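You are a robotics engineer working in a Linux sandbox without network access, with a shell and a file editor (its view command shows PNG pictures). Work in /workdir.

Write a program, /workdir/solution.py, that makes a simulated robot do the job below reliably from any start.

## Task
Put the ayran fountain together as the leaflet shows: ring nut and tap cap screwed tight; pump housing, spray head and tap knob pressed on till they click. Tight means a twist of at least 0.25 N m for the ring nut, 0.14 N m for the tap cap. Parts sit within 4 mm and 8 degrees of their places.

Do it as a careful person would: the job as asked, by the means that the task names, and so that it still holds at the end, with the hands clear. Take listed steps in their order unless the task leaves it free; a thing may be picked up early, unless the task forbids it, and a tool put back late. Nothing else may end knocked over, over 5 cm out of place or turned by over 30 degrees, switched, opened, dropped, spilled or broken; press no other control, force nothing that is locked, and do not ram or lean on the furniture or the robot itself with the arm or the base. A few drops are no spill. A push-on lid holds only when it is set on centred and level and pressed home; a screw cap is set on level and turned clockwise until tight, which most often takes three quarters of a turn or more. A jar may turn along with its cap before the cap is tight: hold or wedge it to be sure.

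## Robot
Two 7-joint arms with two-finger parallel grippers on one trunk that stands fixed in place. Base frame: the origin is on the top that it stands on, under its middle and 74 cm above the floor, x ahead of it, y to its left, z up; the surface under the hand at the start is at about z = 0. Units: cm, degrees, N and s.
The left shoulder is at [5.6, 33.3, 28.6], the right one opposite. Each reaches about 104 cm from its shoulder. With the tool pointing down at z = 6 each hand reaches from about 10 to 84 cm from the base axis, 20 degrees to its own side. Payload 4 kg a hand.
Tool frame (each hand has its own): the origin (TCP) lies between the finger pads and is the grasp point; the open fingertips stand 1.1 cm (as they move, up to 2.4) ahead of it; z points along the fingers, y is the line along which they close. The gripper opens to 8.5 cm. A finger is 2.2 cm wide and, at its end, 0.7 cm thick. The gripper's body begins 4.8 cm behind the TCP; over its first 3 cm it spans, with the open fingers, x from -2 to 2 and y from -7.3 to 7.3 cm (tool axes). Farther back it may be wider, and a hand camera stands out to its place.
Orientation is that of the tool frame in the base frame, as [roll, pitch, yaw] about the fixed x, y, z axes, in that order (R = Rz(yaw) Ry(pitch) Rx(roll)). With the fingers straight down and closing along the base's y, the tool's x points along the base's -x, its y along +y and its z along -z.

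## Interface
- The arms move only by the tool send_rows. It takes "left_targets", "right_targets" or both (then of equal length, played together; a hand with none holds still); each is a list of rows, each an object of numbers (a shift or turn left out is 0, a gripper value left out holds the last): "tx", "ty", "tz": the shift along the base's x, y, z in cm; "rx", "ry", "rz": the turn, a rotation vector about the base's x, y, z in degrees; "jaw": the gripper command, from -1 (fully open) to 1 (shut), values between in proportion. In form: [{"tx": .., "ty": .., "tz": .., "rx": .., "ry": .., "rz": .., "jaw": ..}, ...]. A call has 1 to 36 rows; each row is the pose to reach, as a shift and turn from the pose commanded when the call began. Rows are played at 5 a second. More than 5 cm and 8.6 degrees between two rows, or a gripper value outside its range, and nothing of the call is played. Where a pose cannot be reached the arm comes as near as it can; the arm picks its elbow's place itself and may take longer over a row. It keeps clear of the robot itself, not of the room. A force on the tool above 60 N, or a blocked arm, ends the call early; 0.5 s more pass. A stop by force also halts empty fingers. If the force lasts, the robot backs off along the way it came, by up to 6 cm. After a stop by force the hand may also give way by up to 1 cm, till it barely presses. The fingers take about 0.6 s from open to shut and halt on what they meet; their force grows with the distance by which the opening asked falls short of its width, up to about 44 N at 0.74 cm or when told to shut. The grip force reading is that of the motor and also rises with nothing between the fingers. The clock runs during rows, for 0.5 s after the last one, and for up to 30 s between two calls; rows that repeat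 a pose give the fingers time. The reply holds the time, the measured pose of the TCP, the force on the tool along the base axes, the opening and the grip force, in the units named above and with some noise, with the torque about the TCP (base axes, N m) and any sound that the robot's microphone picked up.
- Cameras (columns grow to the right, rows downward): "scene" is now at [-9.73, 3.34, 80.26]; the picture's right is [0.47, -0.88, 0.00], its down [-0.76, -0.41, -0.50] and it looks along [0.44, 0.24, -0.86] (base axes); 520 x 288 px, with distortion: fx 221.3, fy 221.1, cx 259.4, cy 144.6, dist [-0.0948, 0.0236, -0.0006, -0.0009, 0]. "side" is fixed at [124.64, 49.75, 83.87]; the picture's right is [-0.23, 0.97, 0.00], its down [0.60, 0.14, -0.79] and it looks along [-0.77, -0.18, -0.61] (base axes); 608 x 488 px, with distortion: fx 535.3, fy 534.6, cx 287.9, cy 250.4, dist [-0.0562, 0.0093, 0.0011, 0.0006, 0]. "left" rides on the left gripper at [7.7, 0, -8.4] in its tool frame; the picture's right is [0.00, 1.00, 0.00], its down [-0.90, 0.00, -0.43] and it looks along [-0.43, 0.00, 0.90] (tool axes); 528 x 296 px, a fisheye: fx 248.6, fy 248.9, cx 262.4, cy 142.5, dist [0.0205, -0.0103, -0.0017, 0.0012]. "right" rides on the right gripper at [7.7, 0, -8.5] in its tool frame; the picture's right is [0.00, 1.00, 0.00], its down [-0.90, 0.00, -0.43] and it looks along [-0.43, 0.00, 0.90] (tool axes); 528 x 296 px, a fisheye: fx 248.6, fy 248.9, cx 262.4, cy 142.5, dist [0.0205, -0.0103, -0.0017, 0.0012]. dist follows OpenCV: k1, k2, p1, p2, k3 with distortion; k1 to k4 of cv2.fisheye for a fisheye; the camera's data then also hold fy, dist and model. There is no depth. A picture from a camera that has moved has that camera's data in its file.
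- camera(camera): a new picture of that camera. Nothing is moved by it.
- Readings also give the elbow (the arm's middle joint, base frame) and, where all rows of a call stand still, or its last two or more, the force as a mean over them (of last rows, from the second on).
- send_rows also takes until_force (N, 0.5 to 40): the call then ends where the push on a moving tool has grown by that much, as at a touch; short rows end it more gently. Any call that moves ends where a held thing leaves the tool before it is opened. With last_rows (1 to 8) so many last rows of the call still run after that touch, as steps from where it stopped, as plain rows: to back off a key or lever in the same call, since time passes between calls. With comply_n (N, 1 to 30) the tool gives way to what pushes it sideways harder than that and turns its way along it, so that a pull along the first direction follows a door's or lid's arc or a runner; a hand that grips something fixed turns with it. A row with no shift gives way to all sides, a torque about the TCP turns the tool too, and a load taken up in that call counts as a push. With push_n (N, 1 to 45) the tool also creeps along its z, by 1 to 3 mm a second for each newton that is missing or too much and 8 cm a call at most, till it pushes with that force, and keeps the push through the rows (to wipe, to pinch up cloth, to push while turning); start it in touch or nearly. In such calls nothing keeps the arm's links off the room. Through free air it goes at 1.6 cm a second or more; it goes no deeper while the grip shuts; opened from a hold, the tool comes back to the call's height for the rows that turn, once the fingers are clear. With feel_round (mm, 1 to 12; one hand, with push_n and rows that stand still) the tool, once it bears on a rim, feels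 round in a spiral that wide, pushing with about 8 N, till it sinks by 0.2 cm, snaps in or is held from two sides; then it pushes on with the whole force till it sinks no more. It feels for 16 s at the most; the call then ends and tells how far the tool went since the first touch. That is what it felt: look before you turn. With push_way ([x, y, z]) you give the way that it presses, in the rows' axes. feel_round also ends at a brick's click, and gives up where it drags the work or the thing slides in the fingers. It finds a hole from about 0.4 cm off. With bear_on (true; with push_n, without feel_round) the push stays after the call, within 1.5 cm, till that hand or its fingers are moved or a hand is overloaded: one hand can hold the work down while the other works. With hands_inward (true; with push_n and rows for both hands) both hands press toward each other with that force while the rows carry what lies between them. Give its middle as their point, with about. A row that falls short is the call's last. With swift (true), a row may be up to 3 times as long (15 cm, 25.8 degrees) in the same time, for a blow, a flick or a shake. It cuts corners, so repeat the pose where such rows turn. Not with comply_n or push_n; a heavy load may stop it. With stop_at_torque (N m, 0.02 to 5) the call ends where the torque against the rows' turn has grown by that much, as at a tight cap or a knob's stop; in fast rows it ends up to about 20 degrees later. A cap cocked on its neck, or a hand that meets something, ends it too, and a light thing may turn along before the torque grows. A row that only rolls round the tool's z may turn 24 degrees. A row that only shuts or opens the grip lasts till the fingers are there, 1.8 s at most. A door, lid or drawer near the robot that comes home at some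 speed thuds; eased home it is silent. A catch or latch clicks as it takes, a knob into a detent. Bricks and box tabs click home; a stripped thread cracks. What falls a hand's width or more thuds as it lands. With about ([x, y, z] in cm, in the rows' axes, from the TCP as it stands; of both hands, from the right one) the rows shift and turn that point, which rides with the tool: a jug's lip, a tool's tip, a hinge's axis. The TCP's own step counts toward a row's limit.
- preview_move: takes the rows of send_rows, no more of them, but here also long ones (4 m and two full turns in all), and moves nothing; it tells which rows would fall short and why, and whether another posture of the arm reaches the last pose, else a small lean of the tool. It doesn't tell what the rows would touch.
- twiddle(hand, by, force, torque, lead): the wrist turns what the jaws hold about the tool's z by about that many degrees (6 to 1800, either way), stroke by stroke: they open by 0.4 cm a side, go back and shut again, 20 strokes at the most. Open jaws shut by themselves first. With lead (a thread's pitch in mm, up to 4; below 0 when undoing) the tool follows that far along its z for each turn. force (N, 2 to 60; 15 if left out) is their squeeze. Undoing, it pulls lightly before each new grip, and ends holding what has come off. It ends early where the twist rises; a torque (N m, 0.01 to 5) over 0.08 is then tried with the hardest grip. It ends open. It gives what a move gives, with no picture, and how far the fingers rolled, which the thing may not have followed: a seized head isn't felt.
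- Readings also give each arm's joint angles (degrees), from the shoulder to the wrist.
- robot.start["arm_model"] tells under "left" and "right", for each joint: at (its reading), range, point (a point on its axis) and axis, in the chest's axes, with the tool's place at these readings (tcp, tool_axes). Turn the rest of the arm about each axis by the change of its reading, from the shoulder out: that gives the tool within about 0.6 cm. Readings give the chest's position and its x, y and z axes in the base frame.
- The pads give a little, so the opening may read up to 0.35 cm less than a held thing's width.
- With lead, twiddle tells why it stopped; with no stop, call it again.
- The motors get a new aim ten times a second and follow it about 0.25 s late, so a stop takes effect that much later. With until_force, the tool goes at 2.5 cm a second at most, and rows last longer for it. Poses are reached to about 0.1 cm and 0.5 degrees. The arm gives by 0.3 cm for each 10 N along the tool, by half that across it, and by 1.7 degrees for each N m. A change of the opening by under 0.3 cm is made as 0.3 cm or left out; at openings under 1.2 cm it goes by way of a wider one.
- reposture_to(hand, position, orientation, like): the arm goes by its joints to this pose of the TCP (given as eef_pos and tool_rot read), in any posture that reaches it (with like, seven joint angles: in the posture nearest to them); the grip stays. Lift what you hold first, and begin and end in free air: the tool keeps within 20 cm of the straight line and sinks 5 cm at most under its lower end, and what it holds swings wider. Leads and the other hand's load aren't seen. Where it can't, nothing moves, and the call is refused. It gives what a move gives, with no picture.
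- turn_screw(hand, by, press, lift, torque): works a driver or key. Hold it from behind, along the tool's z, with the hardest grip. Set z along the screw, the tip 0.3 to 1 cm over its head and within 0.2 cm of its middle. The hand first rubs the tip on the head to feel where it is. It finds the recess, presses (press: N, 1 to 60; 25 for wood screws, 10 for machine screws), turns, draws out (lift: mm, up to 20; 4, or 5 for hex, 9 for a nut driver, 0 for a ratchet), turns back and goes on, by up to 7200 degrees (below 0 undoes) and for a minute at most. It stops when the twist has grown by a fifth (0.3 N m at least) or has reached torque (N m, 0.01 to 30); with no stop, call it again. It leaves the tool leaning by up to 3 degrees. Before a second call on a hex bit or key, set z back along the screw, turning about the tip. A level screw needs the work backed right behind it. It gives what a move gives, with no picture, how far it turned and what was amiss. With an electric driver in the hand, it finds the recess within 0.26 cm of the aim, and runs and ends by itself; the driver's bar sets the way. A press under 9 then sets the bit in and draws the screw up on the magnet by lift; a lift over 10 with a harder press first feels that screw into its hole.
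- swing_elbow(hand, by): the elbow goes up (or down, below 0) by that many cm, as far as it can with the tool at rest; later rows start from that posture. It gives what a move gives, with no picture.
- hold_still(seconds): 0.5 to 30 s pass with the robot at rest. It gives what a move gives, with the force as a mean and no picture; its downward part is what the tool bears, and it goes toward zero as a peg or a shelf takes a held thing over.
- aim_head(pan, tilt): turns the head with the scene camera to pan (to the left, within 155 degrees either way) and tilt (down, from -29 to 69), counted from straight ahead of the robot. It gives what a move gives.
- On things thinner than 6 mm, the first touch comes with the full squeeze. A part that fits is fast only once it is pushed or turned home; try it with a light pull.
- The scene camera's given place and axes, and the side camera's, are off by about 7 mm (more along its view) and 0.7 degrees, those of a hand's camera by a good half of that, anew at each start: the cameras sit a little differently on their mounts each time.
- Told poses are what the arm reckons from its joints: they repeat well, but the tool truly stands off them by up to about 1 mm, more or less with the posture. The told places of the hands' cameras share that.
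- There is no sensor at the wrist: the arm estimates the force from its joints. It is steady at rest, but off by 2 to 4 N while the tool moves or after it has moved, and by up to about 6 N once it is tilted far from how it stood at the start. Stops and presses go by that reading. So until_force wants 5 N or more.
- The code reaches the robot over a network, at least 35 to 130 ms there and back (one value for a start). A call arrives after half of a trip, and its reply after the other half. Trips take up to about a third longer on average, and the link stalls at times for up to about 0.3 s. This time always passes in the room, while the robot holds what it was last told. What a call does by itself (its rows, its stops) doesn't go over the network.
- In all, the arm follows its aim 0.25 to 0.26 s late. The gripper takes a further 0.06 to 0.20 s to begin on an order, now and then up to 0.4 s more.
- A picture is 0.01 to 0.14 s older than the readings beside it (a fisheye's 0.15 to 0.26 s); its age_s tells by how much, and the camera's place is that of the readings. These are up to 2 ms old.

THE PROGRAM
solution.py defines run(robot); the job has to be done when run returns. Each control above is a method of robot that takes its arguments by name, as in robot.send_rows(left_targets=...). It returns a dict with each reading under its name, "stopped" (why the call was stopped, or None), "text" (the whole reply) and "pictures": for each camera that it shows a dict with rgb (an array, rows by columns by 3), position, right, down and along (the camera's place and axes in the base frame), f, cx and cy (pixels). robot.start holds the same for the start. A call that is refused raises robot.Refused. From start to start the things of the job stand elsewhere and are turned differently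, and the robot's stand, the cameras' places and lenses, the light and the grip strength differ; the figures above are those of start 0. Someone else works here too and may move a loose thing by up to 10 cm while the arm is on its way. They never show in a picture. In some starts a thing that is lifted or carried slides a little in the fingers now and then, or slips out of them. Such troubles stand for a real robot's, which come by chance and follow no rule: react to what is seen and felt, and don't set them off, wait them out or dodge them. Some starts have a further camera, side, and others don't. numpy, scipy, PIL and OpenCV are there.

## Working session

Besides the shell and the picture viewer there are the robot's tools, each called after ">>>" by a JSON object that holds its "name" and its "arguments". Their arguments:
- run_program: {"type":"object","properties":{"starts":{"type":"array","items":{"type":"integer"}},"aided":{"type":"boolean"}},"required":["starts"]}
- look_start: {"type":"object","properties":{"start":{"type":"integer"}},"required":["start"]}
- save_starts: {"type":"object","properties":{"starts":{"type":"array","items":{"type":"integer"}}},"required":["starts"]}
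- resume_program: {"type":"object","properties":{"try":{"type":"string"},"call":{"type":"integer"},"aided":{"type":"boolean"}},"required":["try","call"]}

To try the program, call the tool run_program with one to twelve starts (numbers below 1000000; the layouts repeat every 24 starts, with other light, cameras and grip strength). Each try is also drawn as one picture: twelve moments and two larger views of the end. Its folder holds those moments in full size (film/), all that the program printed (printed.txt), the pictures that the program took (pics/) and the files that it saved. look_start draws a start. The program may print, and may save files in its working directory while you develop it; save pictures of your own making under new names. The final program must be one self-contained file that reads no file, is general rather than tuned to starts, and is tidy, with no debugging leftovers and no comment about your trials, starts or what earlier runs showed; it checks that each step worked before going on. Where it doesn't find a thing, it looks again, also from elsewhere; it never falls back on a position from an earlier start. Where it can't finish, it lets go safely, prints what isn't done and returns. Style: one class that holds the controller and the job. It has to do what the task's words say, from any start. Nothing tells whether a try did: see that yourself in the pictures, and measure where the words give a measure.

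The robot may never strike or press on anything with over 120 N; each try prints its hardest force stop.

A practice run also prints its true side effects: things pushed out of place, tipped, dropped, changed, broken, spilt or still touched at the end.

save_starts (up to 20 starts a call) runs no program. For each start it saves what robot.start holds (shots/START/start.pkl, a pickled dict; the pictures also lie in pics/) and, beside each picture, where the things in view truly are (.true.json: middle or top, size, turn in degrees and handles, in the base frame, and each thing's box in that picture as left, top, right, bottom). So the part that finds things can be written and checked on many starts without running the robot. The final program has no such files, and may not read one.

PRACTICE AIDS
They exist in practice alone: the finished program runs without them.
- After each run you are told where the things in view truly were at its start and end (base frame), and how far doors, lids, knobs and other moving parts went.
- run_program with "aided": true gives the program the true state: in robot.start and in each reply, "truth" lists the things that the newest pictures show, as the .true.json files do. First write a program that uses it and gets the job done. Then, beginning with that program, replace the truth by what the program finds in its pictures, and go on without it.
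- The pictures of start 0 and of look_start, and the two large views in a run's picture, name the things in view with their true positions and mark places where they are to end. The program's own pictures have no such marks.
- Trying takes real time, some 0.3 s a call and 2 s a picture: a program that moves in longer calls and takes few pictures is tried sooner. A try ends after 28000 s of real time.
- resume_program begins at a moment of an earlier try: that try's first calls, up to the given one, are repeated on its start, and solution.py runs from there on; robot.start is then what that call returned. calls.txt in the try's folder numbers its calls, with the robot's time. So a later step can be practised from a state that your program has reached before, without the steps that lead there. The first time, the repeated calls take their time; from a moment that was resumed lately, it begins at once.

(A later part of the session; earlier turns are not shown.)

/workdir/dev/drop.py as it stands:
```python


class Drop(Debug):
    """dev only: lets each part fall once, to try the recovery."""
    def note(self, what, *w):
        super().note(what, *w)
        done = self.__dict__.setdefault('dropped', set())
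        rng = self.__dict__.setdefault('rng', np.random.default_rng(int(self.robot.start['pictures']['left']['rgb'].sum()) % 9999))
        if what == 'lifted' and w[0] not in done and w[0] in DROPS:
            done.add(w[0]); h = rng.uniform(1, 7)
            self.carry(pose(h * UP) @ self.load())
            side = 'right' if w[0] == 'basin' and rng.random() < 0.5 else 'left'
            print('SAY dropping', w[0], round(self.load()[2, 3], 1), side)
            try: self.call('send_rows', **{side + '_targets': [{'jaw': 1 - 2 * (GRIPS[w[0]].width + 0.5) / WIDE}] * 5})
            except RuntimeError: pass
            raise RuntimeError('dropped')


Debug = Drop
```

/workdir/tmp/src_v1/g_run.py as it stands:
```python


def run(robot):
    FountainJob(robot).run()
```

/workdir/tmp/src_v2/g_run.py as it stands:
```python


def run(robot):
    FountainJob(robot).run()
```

View /workdir/tmp/m.png

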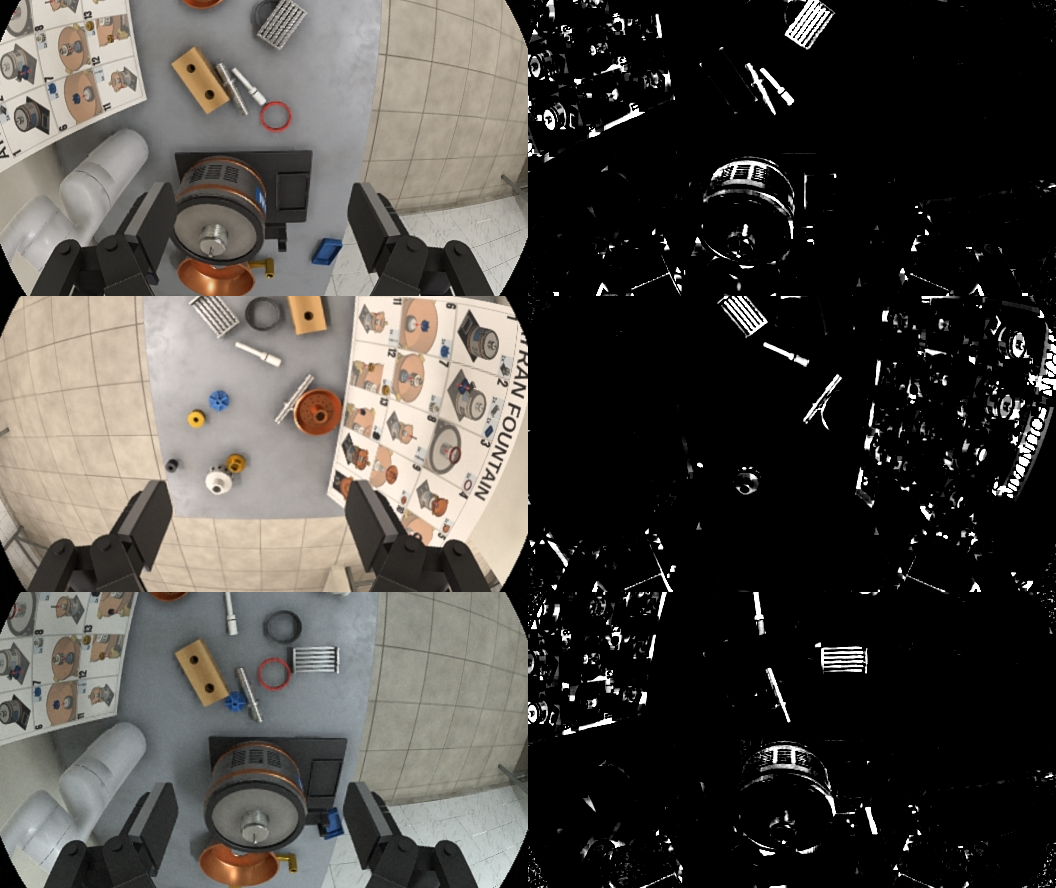

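```bash
cd /workdir; ls; wc -l src/*; cat dev/mk.sh; cat src/a_head* src/b_class*
```

```text
__pycache__
dev
pics
runs
shots
solution.py
src
start0
tmp
  324 src/a_head.py
   16 src/b_class.py
  127 src/c_vision.py
  120 src/d_find.py
  100 src/e_motion.py
  370 src/f_job.py
    4 src/g_run.py
 1061 total
#!/bin/bash
cd /workdir
cat src/[a-f]_*.py > solution.py
if [ "$1" = final ]; then cat src/g_run.py >> solution.py; else cat dev/debug.py >> solution.py; fi
if [ "$1" = drop ]; then cat dev/drop.py >> solution.py; echo "DROPS = '$2'.split()" >> solution.py; fi
python -m py_compile solution.py && wc -l solution.py
"""Puts the ayran fountain together, guided by the camera on the left hand.

Lengths are in cm, angles in degrees. A pose is a 4 x 4 matrix. A thing's own frame has its origin
in the middle of its foot, z up and x the way it faces. A hand's frame has its origin at the TCP,
z up along the arm and its camera towards -x. A stance is a pose as [x, y, z, yaw, pitch, roll].
"""
from collections import namedtuple
from itertools import product
from types import SimpleNamespace

import cv2
import numpy as np
from scipy.optimize import least_squares
from scipy.spatial.transform import Rotation

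UP = np.array([0.0, 0.0, 1.0])
SIDES = {'left': 1, 'right': -1}
SHOULDER, UPPER_ARM, FOREARM, WRIST = np.array([6.0, 33.0, 28.6]), 42.1, 31.4, 30.95
WIDE, FINGER = 8.5, 2.2
PARKED = (48, -30, 44), -120  # where the right hand waits
ATTEMPTS = 6

# Shapes are made of upright solids. "edges" names the lines that a picture shows of a solid:
# t and b the edges of its top and bottom, r its rims and s its sides where they are part of the
# shape's contour; with f they count only from afar.
Solid = namedtuple('Solid', 'z0 z1 r0 r1 wall x y half_x half_y edges')


def drum(z0, z1, r0, r1=None, wall=0.0, at=(0.0, 0.0), edges='trs'):
    return Solid(z0, z1, r0, r0 if r1 is None else r1, wall, *at, 0.0, 0.0, edges)


def box(z0, z1, size, wall=0.0, at=(0.0, 0.0), edges='t'):
    return Solid(z0, z1, 0.0, 0.0, wall, *at, size[0] / 2, size[1] / 2, edges)


TAP, TRAY_SEAT, BLOCK_HOLE = 14.8, 14.8, 2.8
SHAPES = {
    'fountain': [box(0, 1.2, (28, 19), at=(4.5, 0)), box(1.2, 2.0, (6.6, 10), wall=0.4, at=(TRAY_SEAT, 0), edges=''),
                 box(11.5, 13, (3.8, 3), at=(10.5, 0), edges=''), box(13, 16.55, (1.3, 3), at=(11.75, 0), edges=''),
                 drum(1.2, 13.2, 8.9, edges=''), drum(13.2, 13.6, 7.36, edges='t'), drum(13.2, 14.25, 8.57, wall=1.21, edges='t'),
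                 drum(13.5, 16.6, 2.3, edges=''), drum(16.6, 16.85, 2.3, 2.1, edges='t'), drum(16.85, 18.7, 0.3, edges='')],
    'block': [box(0, 2.7, (5, 11))],
    'tray': [box(0, 0.3, (5.6, 9), edges='b'), box(0, 2.2, (5.6, 9), wall=0.3)],
    'grid': [box(0, 0.4, (4.5, 7.3), edges='tf'), box(0, 0.4, (4.5, 8.1), edges='b'),
             *[box(0, 2, (4.5, 0.4), at=(0, y), edges='ts') for y in (-3.85, 3.85)]],
    'gasket': [drum(0, 0.75, 2.88, wall=0.43)],
    'basin': [drum(0, 0.15, 7.5, wall=5.05, edges='t'), box(0.5, 2, (5.5, 1.4), at=(11, 0), edges=''),
              *[box(4.6, 5.6, (3.9, 2.6), at=(0, y)) for y in (-11.5, 11.5)],
              drum(0, 5.7, 1.2, wall=0.47, at=(TAP, 0)), drum(0, 6, 7.7, 10.65, wall=0.38, edges='t')],
    'nut': [drum(0, 1.45, 2.9, wall=0.51)],
    'impeller': [drum(0, 0.3, 1.9, edges='tbrs'), drum(0.3, 1.65, 0.72, wall=0.42, edges='t')],
    'housing': [drum(0, 3.0, 2.7, wall=0.45, edges='brs'), drum(2.6, 3.0, 2.7, edges='t'), drum(3.0, 5.25, 1.25, wall=0.42)],
    'riser': [drum(3.6, 4.0, 1.3), drum(0, 10.5, 0.8, wall=0.2)],
    'dish': [drum(0, 0.3, 3.3, edges='t'), drum(0, 1.4, 3.4, 4.58, wall=0.3), drum(0.3, 3.35, 1.3, wall=0.48)],
    'head': [drum(0, 1.2, 1.2, wall=0.37, edges='brs'), drum(1.2, 1.95, 2.0, edges='tbrs'), drum(1.95, 2.7, 2.0, 0.8, edges='rs')],
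    'piston': [drum(0, 3.2, 0.7), drum(3.2, 8.2, 0.4)],
    'cap': [drum(0, 1.55, 1.59, wall=0.33, edges='brs'), drum(1.25, 1.55, 1.59, wall=1.13, edges='tb')],
    'knob': [drum(0, 1.8, 1.15, 1.2, wall=0.68, edges='brs'), drum(1.8, 2.1, 1.2, 1.0, edges='rs'), drum(2.1, 2.4, 1.0, 0.6, edges='rs')],
}
ROBOT = [drum(0, 12, 5), drum(12, 80, 2.5), *[drum(*size, at=(6, y)) for size in ((0, 22, 5.2), (22, 36, 7)) for y in (-33, 33)]]
LEAFLET = [Solid(0, 27, 10, 0, 0, -15, 65, 0, 25, '')]  # the room kept free for it behind the hindmost part
# After how many degrees a thing looks the same again, and the step in which its turn is searched for.
TURNS = {'fountain': (360, 3), 'basin': (360, 4), 'block': (180, 6), 'tray': (180, 6), 'grid': (180, 6)}

# A thing seen from above: a ring of its colour at a height, from "hole" to "inner", and none of it beyond "outer".
Blot = namedtuple('Blot', 'colour height hole inner outer')
BLOTS = {
    'fountain': Blot('dark', 14.2, 7.4, 8.5, 9.0), 'basin': Blot('copper', 4.0, 0, 9.0, 11.5),
    'block': Blot('wood', 2.0, 0, 2.6, 6.2), 'tray': Blot('blue', 1.2, 0, 2.8, 5.3),
    'dish': Blot('copper', 1.0, 0, 4.0, 5.0), 'gasket': Blot('red', 0.4, 2.3, 3.0, 3.3),
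    'impeller': Blot('blue', 0.5, 0, 1.7, 2.3), 'housing': Blot('white', 2.8, 0, 2.3, 3.6),
    'cap': Blot('gold', 1.0, 0, 1.5, 2.0), 'head': Blot('gold', 1.7, 0, 1.8, 2.4),
    'nut': Blot('dark', 0.75, 2.2, 3.0, 3.4), 'knob': Blot('dark', 1.2, 0, 1.1, 1.7),
    'grid': Blot('striped', 0.4, 0, 2.2, 4.9), 'riser': Blot('shiny', 1.2, 0, 1.5, 5.5), 'piston': Blot('white', 0.7, 0, 1.2, 4.4),
}
HUES = {'red': (4, 14), 'copper': (45, 8), 'wood': (62, 6), 'gold': (84, 12), 'blue': (225, 20)}

# How a part is taken: the fingertips' height over its foot, how far off its middle they pinch a wall,
# the opening beforehand, the width then held, and how far the hand may lean.
Grip = namedtuple('Grip', 'height aside opening width lean')
GRIPS = {
    'tray': Grip(1.5, 4.35, 1.8, 0.3, 25), 'grid': Grip(0.9, 3.87, 1.8, 0.4, 25), 'gasket': Grip(0.2, 2.54, 2.0, 0.65, 0),
    'basin': Grip(3.4, 11.9, 6.0, 4.0, 0), 'nut': Grip(0.35, 0, 7.2, 5.88, 16), 'impeller': Grip(0.12, 0, 5.2, 3.77, 24),
    'housing': Grip(3.2, 0, 4.2, 2.47, 25), 'riser': Grip(7.6, 0, 3.2, 1.61, 40), 'dish': Grip(1.3, 0, 4.0, 2.57, 30),
    'head': Grip(0.7, 0, 5.4, 4.0, 40), 'piston': Grip(6.0, 0, 2.4, 0.84, 40), 'cap': Grip(0.3, 0, 4.6, 3.19, 0),
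    'knob': Grip(0.4, 0, 3.8, 2.4, 15),
}
# The leaflet's steps: what a part goes onto, and its foot's height where it meets that, where the hand
# leaves it, and where it is home. Fingertips that far apart then feel for it at that height over its foot.
Step = namedtuple('Step', 'onto entry rest home apart felt')
STEPS = {
    'tray': Step('fountain', 2.0, 1.2, 1.2, None, None), 'grid': Step('tray', 3.4, 2.6, 2.6, None, None),
    'gasket': Step('fountain', 16.85, 16.65, 13.5, 5.0, 0.75), 'basin': Step('fountain', 18.7, 14.3, 14.3, None, None),
    'nut': Step('fountain', 16.85, 15.3, 14.7, 5.0, 1.5), 'impeller': Step('fountain', 18.7, 16.9, 16.9, 1.0, 1.65),
    'housing': Step('fountain', 18.7, 16.45, 16.3, 3.2, 3.0), 'riser': Step('housing', 21.55, 19.35, 19.35, 0.5, 10.5),
    'dish': Step('riser', 29.85, 23.35, 23.35, 2.0, 3.35), 'head': Step('riser', 29.85, 29.3, 28.6, 0.5, 2.7),
    'piston': Step('basin', 20.05, 19.7, 14.9, 0.0, 8.15), 'cap': Step('piston', 23.05, 19.4, 18.9, 1.6, 1.6),
    'knob': Step('piston', 23.05, 22.05, 21.9, 0.0, 2.35),
}
# A part that has fallen: the tilts at which it may lie, and its width and the places along it where it is then taken.
Fall = namedtuple('Fall', 'tilts width places')
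FALLS = {
    'tray': Fall((90, 180), 5.6, (1.1,)), 'grid': Fall((90, 180), 4.55, (0.6,)), 'nut': Fall((90,), 5.88, (0.75,)),
    'impeller': Fall((103, 180), 3.77, (0.4,)), 'housing': Fall((90, 123, 180), 5.4, (1.5,)),
    'riser': Fall((94,), 1.61, (5.8, 7.5, 9.2)), 'head': Fall((57, 90, 141, 180), 4.0, (1.5,)),
    'piston': Fall((90,), 0.84, (5.2, 7.0)), 'cap': Fall((90, 180), 3.19, (0.8,)), 'knob': Fall((90, 180), 2.4, (1.0,)),
}
RODS = ('riser', 'piston')  # they stand only in the drying block
AHEAD = {'tray': TRAY_SEAT, 'piston': TAP}  # how far ahead of the middle of what it goes onto a part sits
SCREWS = {'nut': (0.5, 30, 1.0), 'cap': (0.3, 25, 1.67)}  # twist in N m, squeeze in N, pitch in mm
CLICKS = ('housing', 'head', 'knob')
PUSHES, CLICK_PUSHES = (12, 14, 20, 30, 40), (25, 33, 40, 40)

# Rounds of [x, y, yaw] from which the left hand looks over the table.
SURVEYS = (((35, 76, -90), (35, 48, -90), (35, 22, -90), (35, -10, -90), (35, -8, -270), (35, 18, -270), (35, 44, -270), (35, 62, -270)),
           ((24, 78, -180), (42, 70, -180), (50, 45, -180), (30, 50, -180), (48, 15, -180), (24, 8, -180), (30, -14, -180)))
CELL = 0.4
TABLE = np.stack(np.meshgrid(np.arange(-6, 66, CELL), np.arange(-46, 100, CELL), [0.0]), -1)[:, :, 0]


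def heading(angle):
    angle = np.radians(angle)
    return np.stack([np.cos(angle), np.sin(angle), 0 * angle], -1)


def pose(position=(0, 0, 0), yaw=0.0, pitch=0.0, roll=0.0):
    """A pose, or a stack of them where any of the arguments is a list."""
    turns = np.stack(np.broadcast_arrays(yaw, pitch, roll), -1)
    result = np.tile(np.eye(4), np.broadcast_shapes(turns.shape[:-1], np.shape(position)[:-1]) + (1, 1))
    result[..., :3, :3] = Rotation.from_euler('ZYX', turns, degrees=True).as_matrix()
    result[..., :3, 3] = position
    return result


def angles(frame):
    return Rotation.from_matrix(frame[:3, :3]).as_euler('ZYX', degrees=True)


def into_base(frame, points):
    return np.asarray(points) @ frame[:3, :3].T + frame[:3, 3]


def into_frame(frame, points):
    return (np.asarray(points) - frame[:3, 3]) @ frame[:3, :3]


def tip_reach(width):
    """How far the fingertips stand ahead of the TCP at this opening."""
    return np.sqrt(5.75 ** 2 - (width / 2 - 0.565) ** 2) - 3.3


def hand_spheres(width):
    """Rows of [x, y, z, radius] that cover a hand at this opening."""
    tip, pad = -tip_reach(width), width / 2
    finger = [(x, pad + 0.35, tip + z, 0.38) for x in (-0.75, 0, 0.75) for z in (0.38, 1.0, 1.6, 2.2)]
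    finger += [(x, pad + 0.9, tip + z, 0.45) for x in (-0.4, 0.4) for z in (1.1, 2.0)]
    finger += [(x, pad + y, tip + z, r) for x in (-0.6, 0.6) for y, z, r in ((0.6, 3.1, 0.65), (1.0, 4.0, 0.9))]
    finger += [(x, y, z, r) for x in (-0.7, 0.7)
               for y, z, r in ((pad + 1.9, tip + 5.3, 1.3), (pad / 2 + 3.6, tip / 2 + 6.4, 1.4), (5.4, 8.2, 1.5))]
    body = [(0, y, 7.2, 2.4) for y in (-2, 2)] + [(0, 0, 11.5, 4.2), (-8.3, 0, 9.7, 2), (-6, 0, 13, 2.5), (3.5, 0, 10.3, 2.4)]
    body += [(0, 0, z, 4.8) for z in (15, 19, 23, 27, 31)]
    return np.array(finger + [(x, -y, z, r) for x, y, z, r in finger] + body)


def gap(solids, points):
    """Distance from points, in a shape's own frame, to that shape; below 0 inside it."""
    nearest = np.full(points.shape[:-1], np.inf)
    for s in solids:
        x, y, z = abs(points[..., 0] - s.x) - s.half_x, abs(points[..., 1] - s.y) - s.half_y, points[..., 2]
        side = np.hypot(np.maximum(x, 0), np.maximum(y, 0)) + np.minimum(np.maximum(x, y), 0)
        side -= np.interp(z, (s.z0, s.z1), (s.r0, s.r1))
        if s.wall:
            side = np.maximum(side, -side - s.wall)
        over = np.maximum(s.z0 - z, z - s.z1)
        nearest = np.minimum(nearest, np.hypot(np.maximum(side, 0), np.maximum(over, 0)) + np.minimum(np.maximum(side, over), 0))
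    return nearest


def line(start, end, spacing):
    """Rows of [point, tangent] along a straight edge."""
    step = np.subtract(end, start)
    length = np.linalg.norm(step)
    count = max(int(length / spacing), 1)
    return np.c_[start + np.outer((np.arange(count) + 0.5) / count, step), np.tile(step / length, (count, 1))]


def corners(s, z, inset=0.0):
    return [s.x, s.y, z] + np.array([(1, 1, 0), (-1, 1, 0), (-1, -1, 0), (1, -1, 0)]) * [s.half_x - inset, s.half_y - inset, 0]


def rim(s, z, inset, spacing):
    """Rows of [point, tangent] round a solid at a height, that far inside its skin."""
    if s.half_x:
        ends = corners(s, z, inset)
        return np.vstack([line(ends[i - 1], ends[i], spacing) for i in range(4)])
    radius = np.interp(z, (s.z0, s.z1), (s.r0, s.r1)) - inset
    turn = np.linspace(0, 360, int(np.clip(2 * np.pi * radius / spacing, 12, 96)), endpoint=False)
    return np.c_[[s.x, s.y, z] + radius * heading(turn), heading(turn + 90)]


def sides(s, eye):
    """The ends of the upright lines along which an eye may see a solid end."""
    if s.half_x:
        return zip(corners(s, s.z0), corners(s, s.z1))
    away = eye[:2] - (s.x, s.y)
    grazing = (s.r0 - (s.r0 - s.r1) / (s.z1 - s.z0) * (eye[2] - s.z0)) / (np.linalg.norm(away) + 1e-6)
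    if abs(grazing) >= 1:
        return []
    outward = heading(np.degrees(np.arctan2(away[1], away[0]) + np.arccos(grazing) * np.array([-1, 1])))
    return zip([s.x, s.y, s.z0] + s.r0 * outward, [s.x, s.y, s.z1] + s.r1 * outward)


def outline(solids, eye, spacing):
    """Rows of [point, tangent] along the edges that an eye sees of a shape, in its own frame."""
    creases, contours = [np.empty((0, 6))], [np.empty((0, 6))]
    for s in solids:
        if 'f' in s.edges and spacing < 0.4:
            continue
        underside = 'b' in s.edges and eye[2] < s.z0
        for inset in {0.0, s.wall}:
            if 't' in s.edges:
                creases.append(rim(s, s.z1, inset, spacing))
            if underside:
                creases.append(rim(s, s.z0, inset, spacing))
            if 'r' in s.edges:
                contours += [rim(s, z, inset, spacing) for z in [s.z0] * (not underside) + [s.z1] * ('t' not in s.edges)]
        if 's' in s.edges:
            contours += [line(foot, top, 1.5 * spacing) for foot, top in sides(s, eye)]
    creases, contours = np.vstack(creases), np.vstack(contours)
    contours = contours[unhidden(solids, contours[:, :3], 2 * contours[:, :3] - eye)]
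    edges = np.vstack([creases, contours])
    return edges[unhidden(solids, edges[:, :3], eye)]


def unhidden(solids, points, eye):
    """Whether the sight from each point to the eye is free of a shape."""
    rays = eye - points
    rays = rays / np.linalg.norm(rays, axis=-1, keepdims=True)
    steps = np.linspace(0.25, 4.5, 36) ** 2
    return gap(solids, points[:, None] + rays[:, None] * steps[:, None]).min(-1) > -0.012


def skin(solids):
    """Points spread over a shape's outside."""
    return np.vstack([rim(s, z, 0, 2.5)[:, :3] for s in solids for z in np.linspace(s.z0, s.z1, 2 + int((s.z1 - s.z0) / 3))])


def resting(name, tilt):
    """The pose of a thing that lies at this tilt on the table, with its middle over the origin and its top towards x."""
    frame = pose(pitch=tilt) @ pose(yaw=90)
    x, _, z = into_base(frame, skin(SHAPES[name])).T
    return pose((-(x.min() + x.max()) / 2, 0, -z.min())) @ frame


def tilt_of(frame):
    return np.degrees(np.arccos(np.clip(frame[..., 2, 2], -1, 1)))


def joints(hands, side):
    """The arm's joint angles, with the elbow up, at poses of its hand."""
    sign = SIDES[side]
    x, y, z = (hands[..., :3, 3] + WRIST * hands[..., :3, 2] - SHOULDER * [1, sign, 1]).T
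    bend = np.arccos(np.clip((x * x + y * y + z * z - UPPER_ARM ** 2 - FOREARM ** 2) / (2 * UPPER_ARM * FOREARM), -1, 1))
    lift = np.arctan2(np.hypot(x, y), z) - np.arctan2(FOREARM * np.sin(bend), UPPER_ARM + FOREARM * np.cos(bend))
    swing, lift, bend = np.degrees([np.arctan2(y, x), lift, bend])
    wrist = np.linalg.inv(pose(yaw=swing, pitch=lift + bend)) @ hands @ pose(pitch=180)
    roll, tilt, twist = Rotation.from_matrix(wrist[..., :3, :3]).as_euler('ZYZ', degrees=True).T
    return np.stack([-sign * swing, lift, 0 * lift, bend, sign * roll, tilt, sign * (twist % 360 - 180)], -1)


def strain(hands, side):
    """How far poses of a hand take its arm towards the joints' limits; 0 where it is at ease."""
    swing, lift, _, bend, _, tilt, twist = joints(hands, side).T
    elbow = SHOULDER[0] + UPPER_ARM * np.sin(np.radians(lift)) * np.cos(np.radians(swing))
    beyond = np.array([25 - bend, bend - 136, 20 - tilt, tilt - 106, abs(twist) - 145, -4 - elbow])
    return (np.maximum(beyond / 6, 0) ** 2).sum(0)


def stance(hand, side, arm=None):
    """A hand's pose as a stance whose yaw tells how far the wrist is wound."""
    arm = joints(hand, side) if arm is None else arm
    yaw, pitch, roll = angles(hand)
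    wound = -SIDES[side] * (arm[0] + arm[6]) - 180
    return np.r_[hand[:3, 3], yaw + 360 * round((wound - yaw) / 360), pitch, roll]


def backed(place, distance):
    """A stance drawn back along its own z."""
    return place + np.r_[distance * pose((0, 0, 0), *place[3:])[:3, 2], 0, 0, 0]


def arc(start, end, bulge, side):
    """Stances along which the wrist swings round the shoulder, farther out by a share on the way."""
    shares = np.linspace(0, 1, 25)
    places = start + np.outer(shares, end - start)
    wrists = places[:, :3] + WRIST * pose((0, 0, 0), *places[:, 3:].T)[:, :3, 2] - SHOULDER * [1, SIDES[side], 1]
    straight = wrists[:, 0] + 1j * wrists[:, 1]
    detour = straight[0] * (straight[-1] / straight[0]) ** shares * (1 + bulge * np.sin(np.pi * shares)) - straight
    places[:, :2] += np.c_[detour.real, detour.imag]
    return places


def paced(legs, step):
    """Poses along legs of stances, no more than step cm and 8 degrees apart."""
    places = []
    for leg in map(np.array, legs):
        change = np.diff(leg, axis=0)
        effort = np.maximum(np.linalg.norm(change[:, :3], axis=1) / step, np.linalg.norm(change[:, 3:], axis=1) / 8)
        effort = np.r_[0, np.cumsum(effort + 1e-9)]
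        marks = np.linspace(0, effort[-1], 1 + int(np.ceil(effort[-1])))[1:]
        places.append(np.transpose([np.interp(marks, effort, column) for column in leg.T]))
    places = np.vstack(places)
    return pose(places[:, :3], *places[:, 3:].T)


def sample(image, pixels):
    pixels = pixels.astype(np.float32)
    return cv2.remap(image, pixels[..., 0], pixels[..., 1], cv2.INTER_LINEAR)


def ramp(value, zero, one):
    return np.clip((value - zero) / (one - zero), 0, 1)



class FountainJob:
    """The controller and the job. A step that fails raises a RuntimeError that says what went wrong."""

    def __init__(self, robot):
        self.robot = robot
        self.now = robot.start    # the latest readings
        self.heard = ''           # the sounds since the last part was taken
        self.mount = np.eye(4)    # how the left camera sits off its told place
        self.table = np.zeros(3)  # the table's colour, as in a view's light
        self.things = {}          # name: pose, of all that is not in the hand
        self.hindmost = 0.0       # the x of the hindmost thing at the start
        self.placed = []          # the parts that are on the fountain
        self.held = None          # the gripped part: its name, the pose it came from, the hands' poses there, its pose in the left hand
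```

```bash
cd /workdir; cat src/c_vision*
```

```text
    # ------------------------------------------------------------------ pictures

    def view_of(self, picture, hand, width):
        view = SimpleNamespace(hand=hand, camera=np.eye(4), lens=picture['dist'],
                               focal=np.array([picture['f'], picture['fy']]), middle=np.array([picture['cx'], picture['cy']]))
        view.camera[:3] = np.transpose([picture['right'], picture['down'], picture['along'], picture['position']])
        rgb = cv2.GaussianBlur(picture['rgb'].astype(np.float32), (0, 0), 0.5) + 8
        view.light = np.log(rgb)
        level = cv2.GaussianBlur(rgb.mean(2, keepdims=True), (0, 0), 5)[..., None] + 8
        dx, dy = (cv2.Sobel(rgb, cv2.CV_32F, *order, scale=1 / 8) / level for order in ((1, 0), (0, 1)))
        view.slopes = np.dstack([(dx * dx).mean(2), (dx * dy).mean(2), (dy * dy).mean(2)])
        rows, columns = np.indices(view.light.shape[:2])
        view.free = (np.hypot(columns - view.middle[0], rows - view.middle[1]) < 255).astype(np.float32)
        view.free[[0, 1, -2, -1]] = 0
        spheres = hand_spheres(width)
        spheres = spheres[spheres[:, 2] < 6]
        centres = into_base(hand, spheres[:, :3])
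        sizes = view.focal[0] * spheres[:, 3] / np.linalg.norm(centres - self.eye(view), axis=1)
        for pixel, size in zip(self.project(view, centres), sizes):
            cv2.circle(view.free, tuple(int(p) for p in pixel), int(size) + 3, 0, -1)
        return view

    def eye(self, view):
        return (view.camera @ self.mount)[:3, 3]

    def project(self, view, points, mount=None):
        """The fisheye picture's pixels of points in the base frame."""
        seen = into_frame(view.camera @ (self.mount if mount is None else mount), points)
        aside = np.hypot(seen[..., 0], seen[..., 1]) + 1e-9
        angle = np.arctan2(aside, seen[..., 2])
        spread = angle * np.polyval([*view.lens[3::-1], 1], np.minimum(angle, 1.3) ** 2) / aside
        return seen[..., :2] * spread[..., None] * view.focal + view.middle

    def edges_in(self, view, name, frame, solids=None):
        """A thing's edges that a view should show: points in its own frame, pixels, and normals in the picture."""
        eye = into_frame(frame, self.eye(view))
        solids = solids or SHAPES[name]
        edges = outline(solids, eye, np.linalg.norm(eye - solids[-1].z1 * UP) / 70)
        points = into_base(frame, edges[:, :3])
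        pixels = self.project(view, points)
        keep = sample(view.free, pixels[None])[0] > 0.9 if len(edges) else np.zeros(0, bool)
        for other, place in self.things.items():
            if other != name and keep.any():
                keep[keep] = unhidden(SHAPES[other], into_frame(place, points[keep]), into_frame(place, self.eye(view)))
        along = self.project(view, into_base(frame, edges[:, :3] + 0.01 * edges[:, 3:])) - pixels
        normals = along[:, ::-1] * [1, -1] / (np.linalg.norm(along, axis=1, keepdims=True) + 1e-9)
        return edges[keep, :3], pixels[keep], normals[keep]

    @staticmethod
    def contrast(view, pixels, normals):
        """How strongly the picture changes along the normals, and across them."""
        xx, xy, yy = np.moveaxis(sample(view.slopes, pixels), -1, 0)
        x, y = normals[..., 0], normals[..., 1]
        along = np.maximum(xx * x * x + 2 * xy * x * y + yy * y * y, 0)
        return np.sqrt(along), np.sqrt(np.maximum(xx + yy - along, 0))

    def best_shift(self, view, pixels, normals, roam):
        """The shift, of up to roam pixels, that lays expected edges best on the picture's, and how well."""
        steps = np.linspace(-roam, roam, 2 * min(int(roam), 12) + 1)
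        shifts = np.stack(np.meshgrid(steps, steps), -1).reshape(-1, 2)
        along, across = self.contrast(view, pixels[:, None] + shifts, normals[:, None])
        clear = np.maximum(along - across - 0.006, 0)
        scores = (clear / (clear + 0.04)).sum(0) / (len(pixels) + 10) * (1 - 0.1 * (shifts ** 2).sum(1) / roam ** 2)
        return shifts[scores.argmax()], scores.max()

    def nearest_edges(self, view, pixels, normals, reach):
        """For each expected edge point, how far along its normal the picture has an edge, and how clearly."""
        offsets = np.arange(-reach - 1, reach + 1.1, 0.5)
        along, across = self.contrast(view, pixels[:, None] + normals[:, None] * offsets[:, None], normals[:, None])
        before, here, after = along[:, :-2], along[:, 1:-1], along[:, 2:]
        clear = np.maximum(here - across[:, 1:-1] - 0.006, 0)
        peaks = ((here >= before) & (here > after)) * clear / (clear + 0.025)
        best = np.arange(len(pixels)), (peaks * np.exp(-0.5 * (offsets[1:-1] / reach) ** 2)).argmax(1)
        nudge = (before - after)[best] / np.minimum((before - 2 * here + after)[best], -1e-9) / 4
        return offsets[1:-1][best[1]] + np.clip(nudge, -0.5, 0.5), peaks[best]

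    def fit(self, name, views, placing, slack, roam=0.0, solids=None):
        """Lays a thing's edges on those in the views, which may be off by roam cm at first.

        placing(x, view) gives the thing's pose and the camera's mount for the unknowns x, which are expected
        to lie within slack of 0. Returns x and the share of the thing's edges that the views bear out.
        """
        x, slack, support = np.zeros(len(slack)), np.array(slack, float), 0.0
        for reach in (3.0, 2.5, 1.5, 1.5):
            matches = []
            for view in views:
                frame, mount = placing(x, view)
                points, _, normals = self.edges_in(view, name, frame, solids)
                if len(points) < 8:
                    continue
                pixels = self.project(view, into_base(frame, points), mount)
                if roam:
                    scale = view.focal[0] / np.linalg.norm(self.eye(view) - into_base(frame, points.mean(0)))
                    pixels += self.best_shift(view, pixels, normals, roam * scale)[0]
                offsets, weights = self.nearest_edges(view, pixels, normals, reach)
                matches.append((view, points, normals, (pixels * normals).sum(1) + offsets, weights))
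            if not matches:
                return x, 0.0

            def misses(trial):
                return np.concatenate([(self.project(view, into_base(frame, points), mount) * normals).sum(1) - found
                                       for view, points, normals, found, _ in matches for frame, mount in [placing(trial, view)]])

            weights = np.concatenate([match[-1] for match in matches])
            x = least_squares(lambda trial: np.r_[misses(trial) * weights, 0.3 * trial / slack], x, x_scale=slack,
                              loss='soft_l1' if roam else 'cauchy', f_scale=reach / 4, max_nfev=10).x
            support, roam = np.mean(ramp(weights, 0.1, 0.4) * ramp(abs(misses(x)), 1.6, 0.8)), 0.0
        return x, support

    def settle(self, name, frame, views, roam=1.0, solids=None):
        """Where, near this pose and at its height, a thing stands in the views, and how well they bear it out."""
        def moved(x):
            turn = x[2] * (name in TURNS or 10 < tilt_of(frame) < 170)
            return pose(frame[:3, 3] + [x[0], x[1], 0], turn) @ pose(-frame[:3, 3]) @ frame
        x, support = self.fit(name, views, lambda x, view: (moved(x), self.mount), (2, 2, 10), roam, solids)
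        return moved(x), support

    def calibrate(self, views):
        """Finds how the camera sits on the hand, and the fountain's place, from views all round the fountain."""
        fountain, mount = self.things['fountain'], self.mount

        def placing(x, view=None):
            return fountain @ pose([x[0], x[1], 0], x[2]), mount @ pose(x[3:6], *x[6:])
        x, support = self.fit('fountain', views, placing, (2, 2, 5, 0.5, 0.5, 0.5, 0.5, 0.5, 0.5), roam=1.6)
        self.things['fountain'], self.mount = placing(x)
        return support
```

```bash
cd /workdir; cat src/d_find*
```

```text
    # ------------------------------------------------------------------ finding things

    def learn_table_colour(self, views):
        points = TABLE[40:-50:5, 45:-55:5]
        lights = np.vstack([sample(view.light, pixels)[sample(view.free, pixels) > 0.9]
                            for view in views for pixels in [self.project(view, points)]])
        self.table = np.median(lights, 0)

    def likeness(self, view, colour):
        """How much each pixel looks like a colour, from 0 to 1."""
        light = view.light - self.table
        value, red, yellow = light.max(2), light[..., 0] - light[..., 1], light[..., 1] - light[..., 2]
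        chroma = np.hypot(red, yellow)
        if colour in HUES:
            hue, leeway = HUES[colour]
            off = abs((np.degrees(np.arctan2(yellow, red)) - hue + 180) % 360 - 180)
            return ramp(chroma, 0.15, 0.33) * ramp(off, leeway + 6, leeway)
        if colour == 'striped':
            busy = cv2.blur(np.sqrt(view.slopes[..., 0] + view.slopes[..., 2]), (3, 3))
            return ramp(chroma, 0.3, 0.15) * ramp(cv2.morphologyEx(busy, cv2.MORPH_OPEN, np.ones((9, 9))), 0.012, 0.04)
        return ramp(chroma, 0.35, 0.2) * (ramp(value, 0.2, 0.55) if colour == 'white' else ramp(value, 0.15, -0.6))

    def spots(self, name, views):
        """Places on the table that have a thing's colour and size, the likeliest first, with their scores."""
        blot = BLOTS[name]
        reach = int((blot.outer + 1.2) / CELL)
        radius = CELL * np.hypot(*np.mgrid[-reach:reach + 1, -reach:reach + 1])
        inside = (radius >= blot.hole) & (radius <= blot.inner)
        around = (radius < blot.hole - 0.4) | ((radius >= blot.outer) & (radius <= blot.outer + 1.2))
        total, weight = 0.0, 0.0
        for view in views:
            points = TABLE + blot.height * UP
            pixels, rays = self.project(view, points), self.eye(view) - points
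            free = sample(view.free, pixels)
            match = sample(self.likeness(view, blot.colour), pixels) * free
            (seen_in, seen_around), (hits_in, hits_around) = (
                [cv2.filter2D(image, -1, mask / mask.sum()) for mask in (inside, around)] for image in (free, match))
            worth = (seen_in > 0.6) * (seen_around > 0.3) * (rays[..., 2] / np.linalg.norm(rays, axis=-1)) ** 6
            total += worth * (hits_in / (seen_in + 0.02) - hits_around / (seen_around + 0.02))
            weight += worth
        scores = total / (weight + 0.02)
        peaks = np.argwhere((scores == cv2.dilate(scores, np.ones((9, 9)))) & (scores > 0.12))
        return sorted(((TABLE[row, column], scores[row, column]) for row, column in peaks), key=lambda spot: -spot[1])

    def best_views(self, name, frame, views, count):
        """The views that show most of a thing, and from near."""
        def worth(view):
            ray = self.eye(view) - frame[:3, 3]
            edges = outline(SHAPES[name], into_frame(frame, self.eye(view)), np.linalg.norm(ray) / 70)
            return len(self.edges_in(view, name, frame)[0]) / (len(edges) + 1) * (ray[2] / np.linalg.norm(ray)) ** 2
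        rated = sorted(((worth(view), index) for index, view in enumerate(views)), reverse=True)
        return [views[index] for rating, index in rated[:count] if rating > 0.2]

    def lie(self, name, spot, views, tilts):
        """The pose near a spot, at any turn and one of these tilts, that the views bear out best, and how well."""
        def match(frame):
            return sum(self.best_shift(view, pixels, normals, roam * view.focal[0] / np.linalg.norm(self.eye(view) - spot))[1]
                       for view in views[:2] for _, pixels, normals in [self.edges_in(view, name, frame)] if len(pixels))

        def evidence(fit):
            return (fit[1] - 0.55) * sum(len(self.edges_in(view, name, fit[0])[0]) for view in views)
        fits, roam = [], 2.5 if name in RODS else 1.0
        for tilt in tilts:
            yaws = range(0, *(TURNS.get(name, (1, 1)) if tilt % 180 == 0 else (360, 4 if name in RODS else 15)))
            frames = sorted(pose(spot, yaws) @ resting(name, tilt), key=match)[-4 if tilt % 180 else -1:]
            fits += [self.settle(name, frame, views, roam + 0.5) for frame in frames]
        self.note('      lie', [(round(tilt_of(fit[0])), round(fit[1], 2), round(evidence(fit))) for fit in sorted(fits, key=evidence)[:-5:-1]])
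        return max(fits, key=evidence)

    def search(self, name, views, tilts=(0,)):
        """A thing's pose, if the views show it standing anywhere on the table."""
        best, best_score, tried = None, 0.12, 0
        for spot, score in self.spots(name, views):
            if score < best_score or tried == 16:
                break
            if self.room(spot + 0.5 * UP, skip=(name,)) < 0.7 * BLOTS[name].inner:
                continue
            shown = self.best_views(name, pose(spot), views, 3)
            if not shown:
                continue
            tried += 1
            frame, support = self.lie(name, spot, shown, tilts)
            self.note('   cand', name, spot[:2].round(1), round(score, 2), round(support, 2))
            if support > 0.35 and score * support > best_score:
                best, best_score = frame, score * support
        return best

    def room(self, points, skip=()):
        """The distance from points to the nearest of the known things."""
        nearest = np.full(points.shape[:-1], np.inf)
        for name, frame in self.things.items():
            if name not in skip:
                nearest = np.minimum(nearest, gap(SHAPES[name], into_frame(frame, points)))
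        return nearest

    def stock_block(self, views):
        """Places the riser and the piston, which is the white one, in the drying block's holes."""
        holes = self.things['block'] @ pose([[0, BLOCK_HOLE, 0.5], [0, -BLOCK_HOLE, 0.5]])
        stems = holes[:, None, :3, 3] + np.outer(np.linspace(3, 7.5, 10), UP)
        whiteness = sum((sample(self.likeness(view, 'white'), pixels) * sample(view.free, pixels)).mean(1)
                        for view in self.best_views('block', self.things['block'], views, 4) for pixels in [self.project(view, stems)])
        self.note('   whiteness', whiteness)
        for name, hole in zip(('riser', 'piston'), holes[np.argsort(whiteness)]):
            if name not in self.placed:
                self.things[name] = hole

    def find(self, names, views):
        """Enters those of these things that the views show on the table, and returns the others."""
        for name in names:
            self.things.pop(name, None)
        for name in names:
            frame = self.search(name, views)
            if frame is not None:
                self.things[name] = frame
                if name == 'block':
                    self.stock_block(views)
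        return [name for name in names if name not in self.things]

    def note(self, *words):
        pass
```

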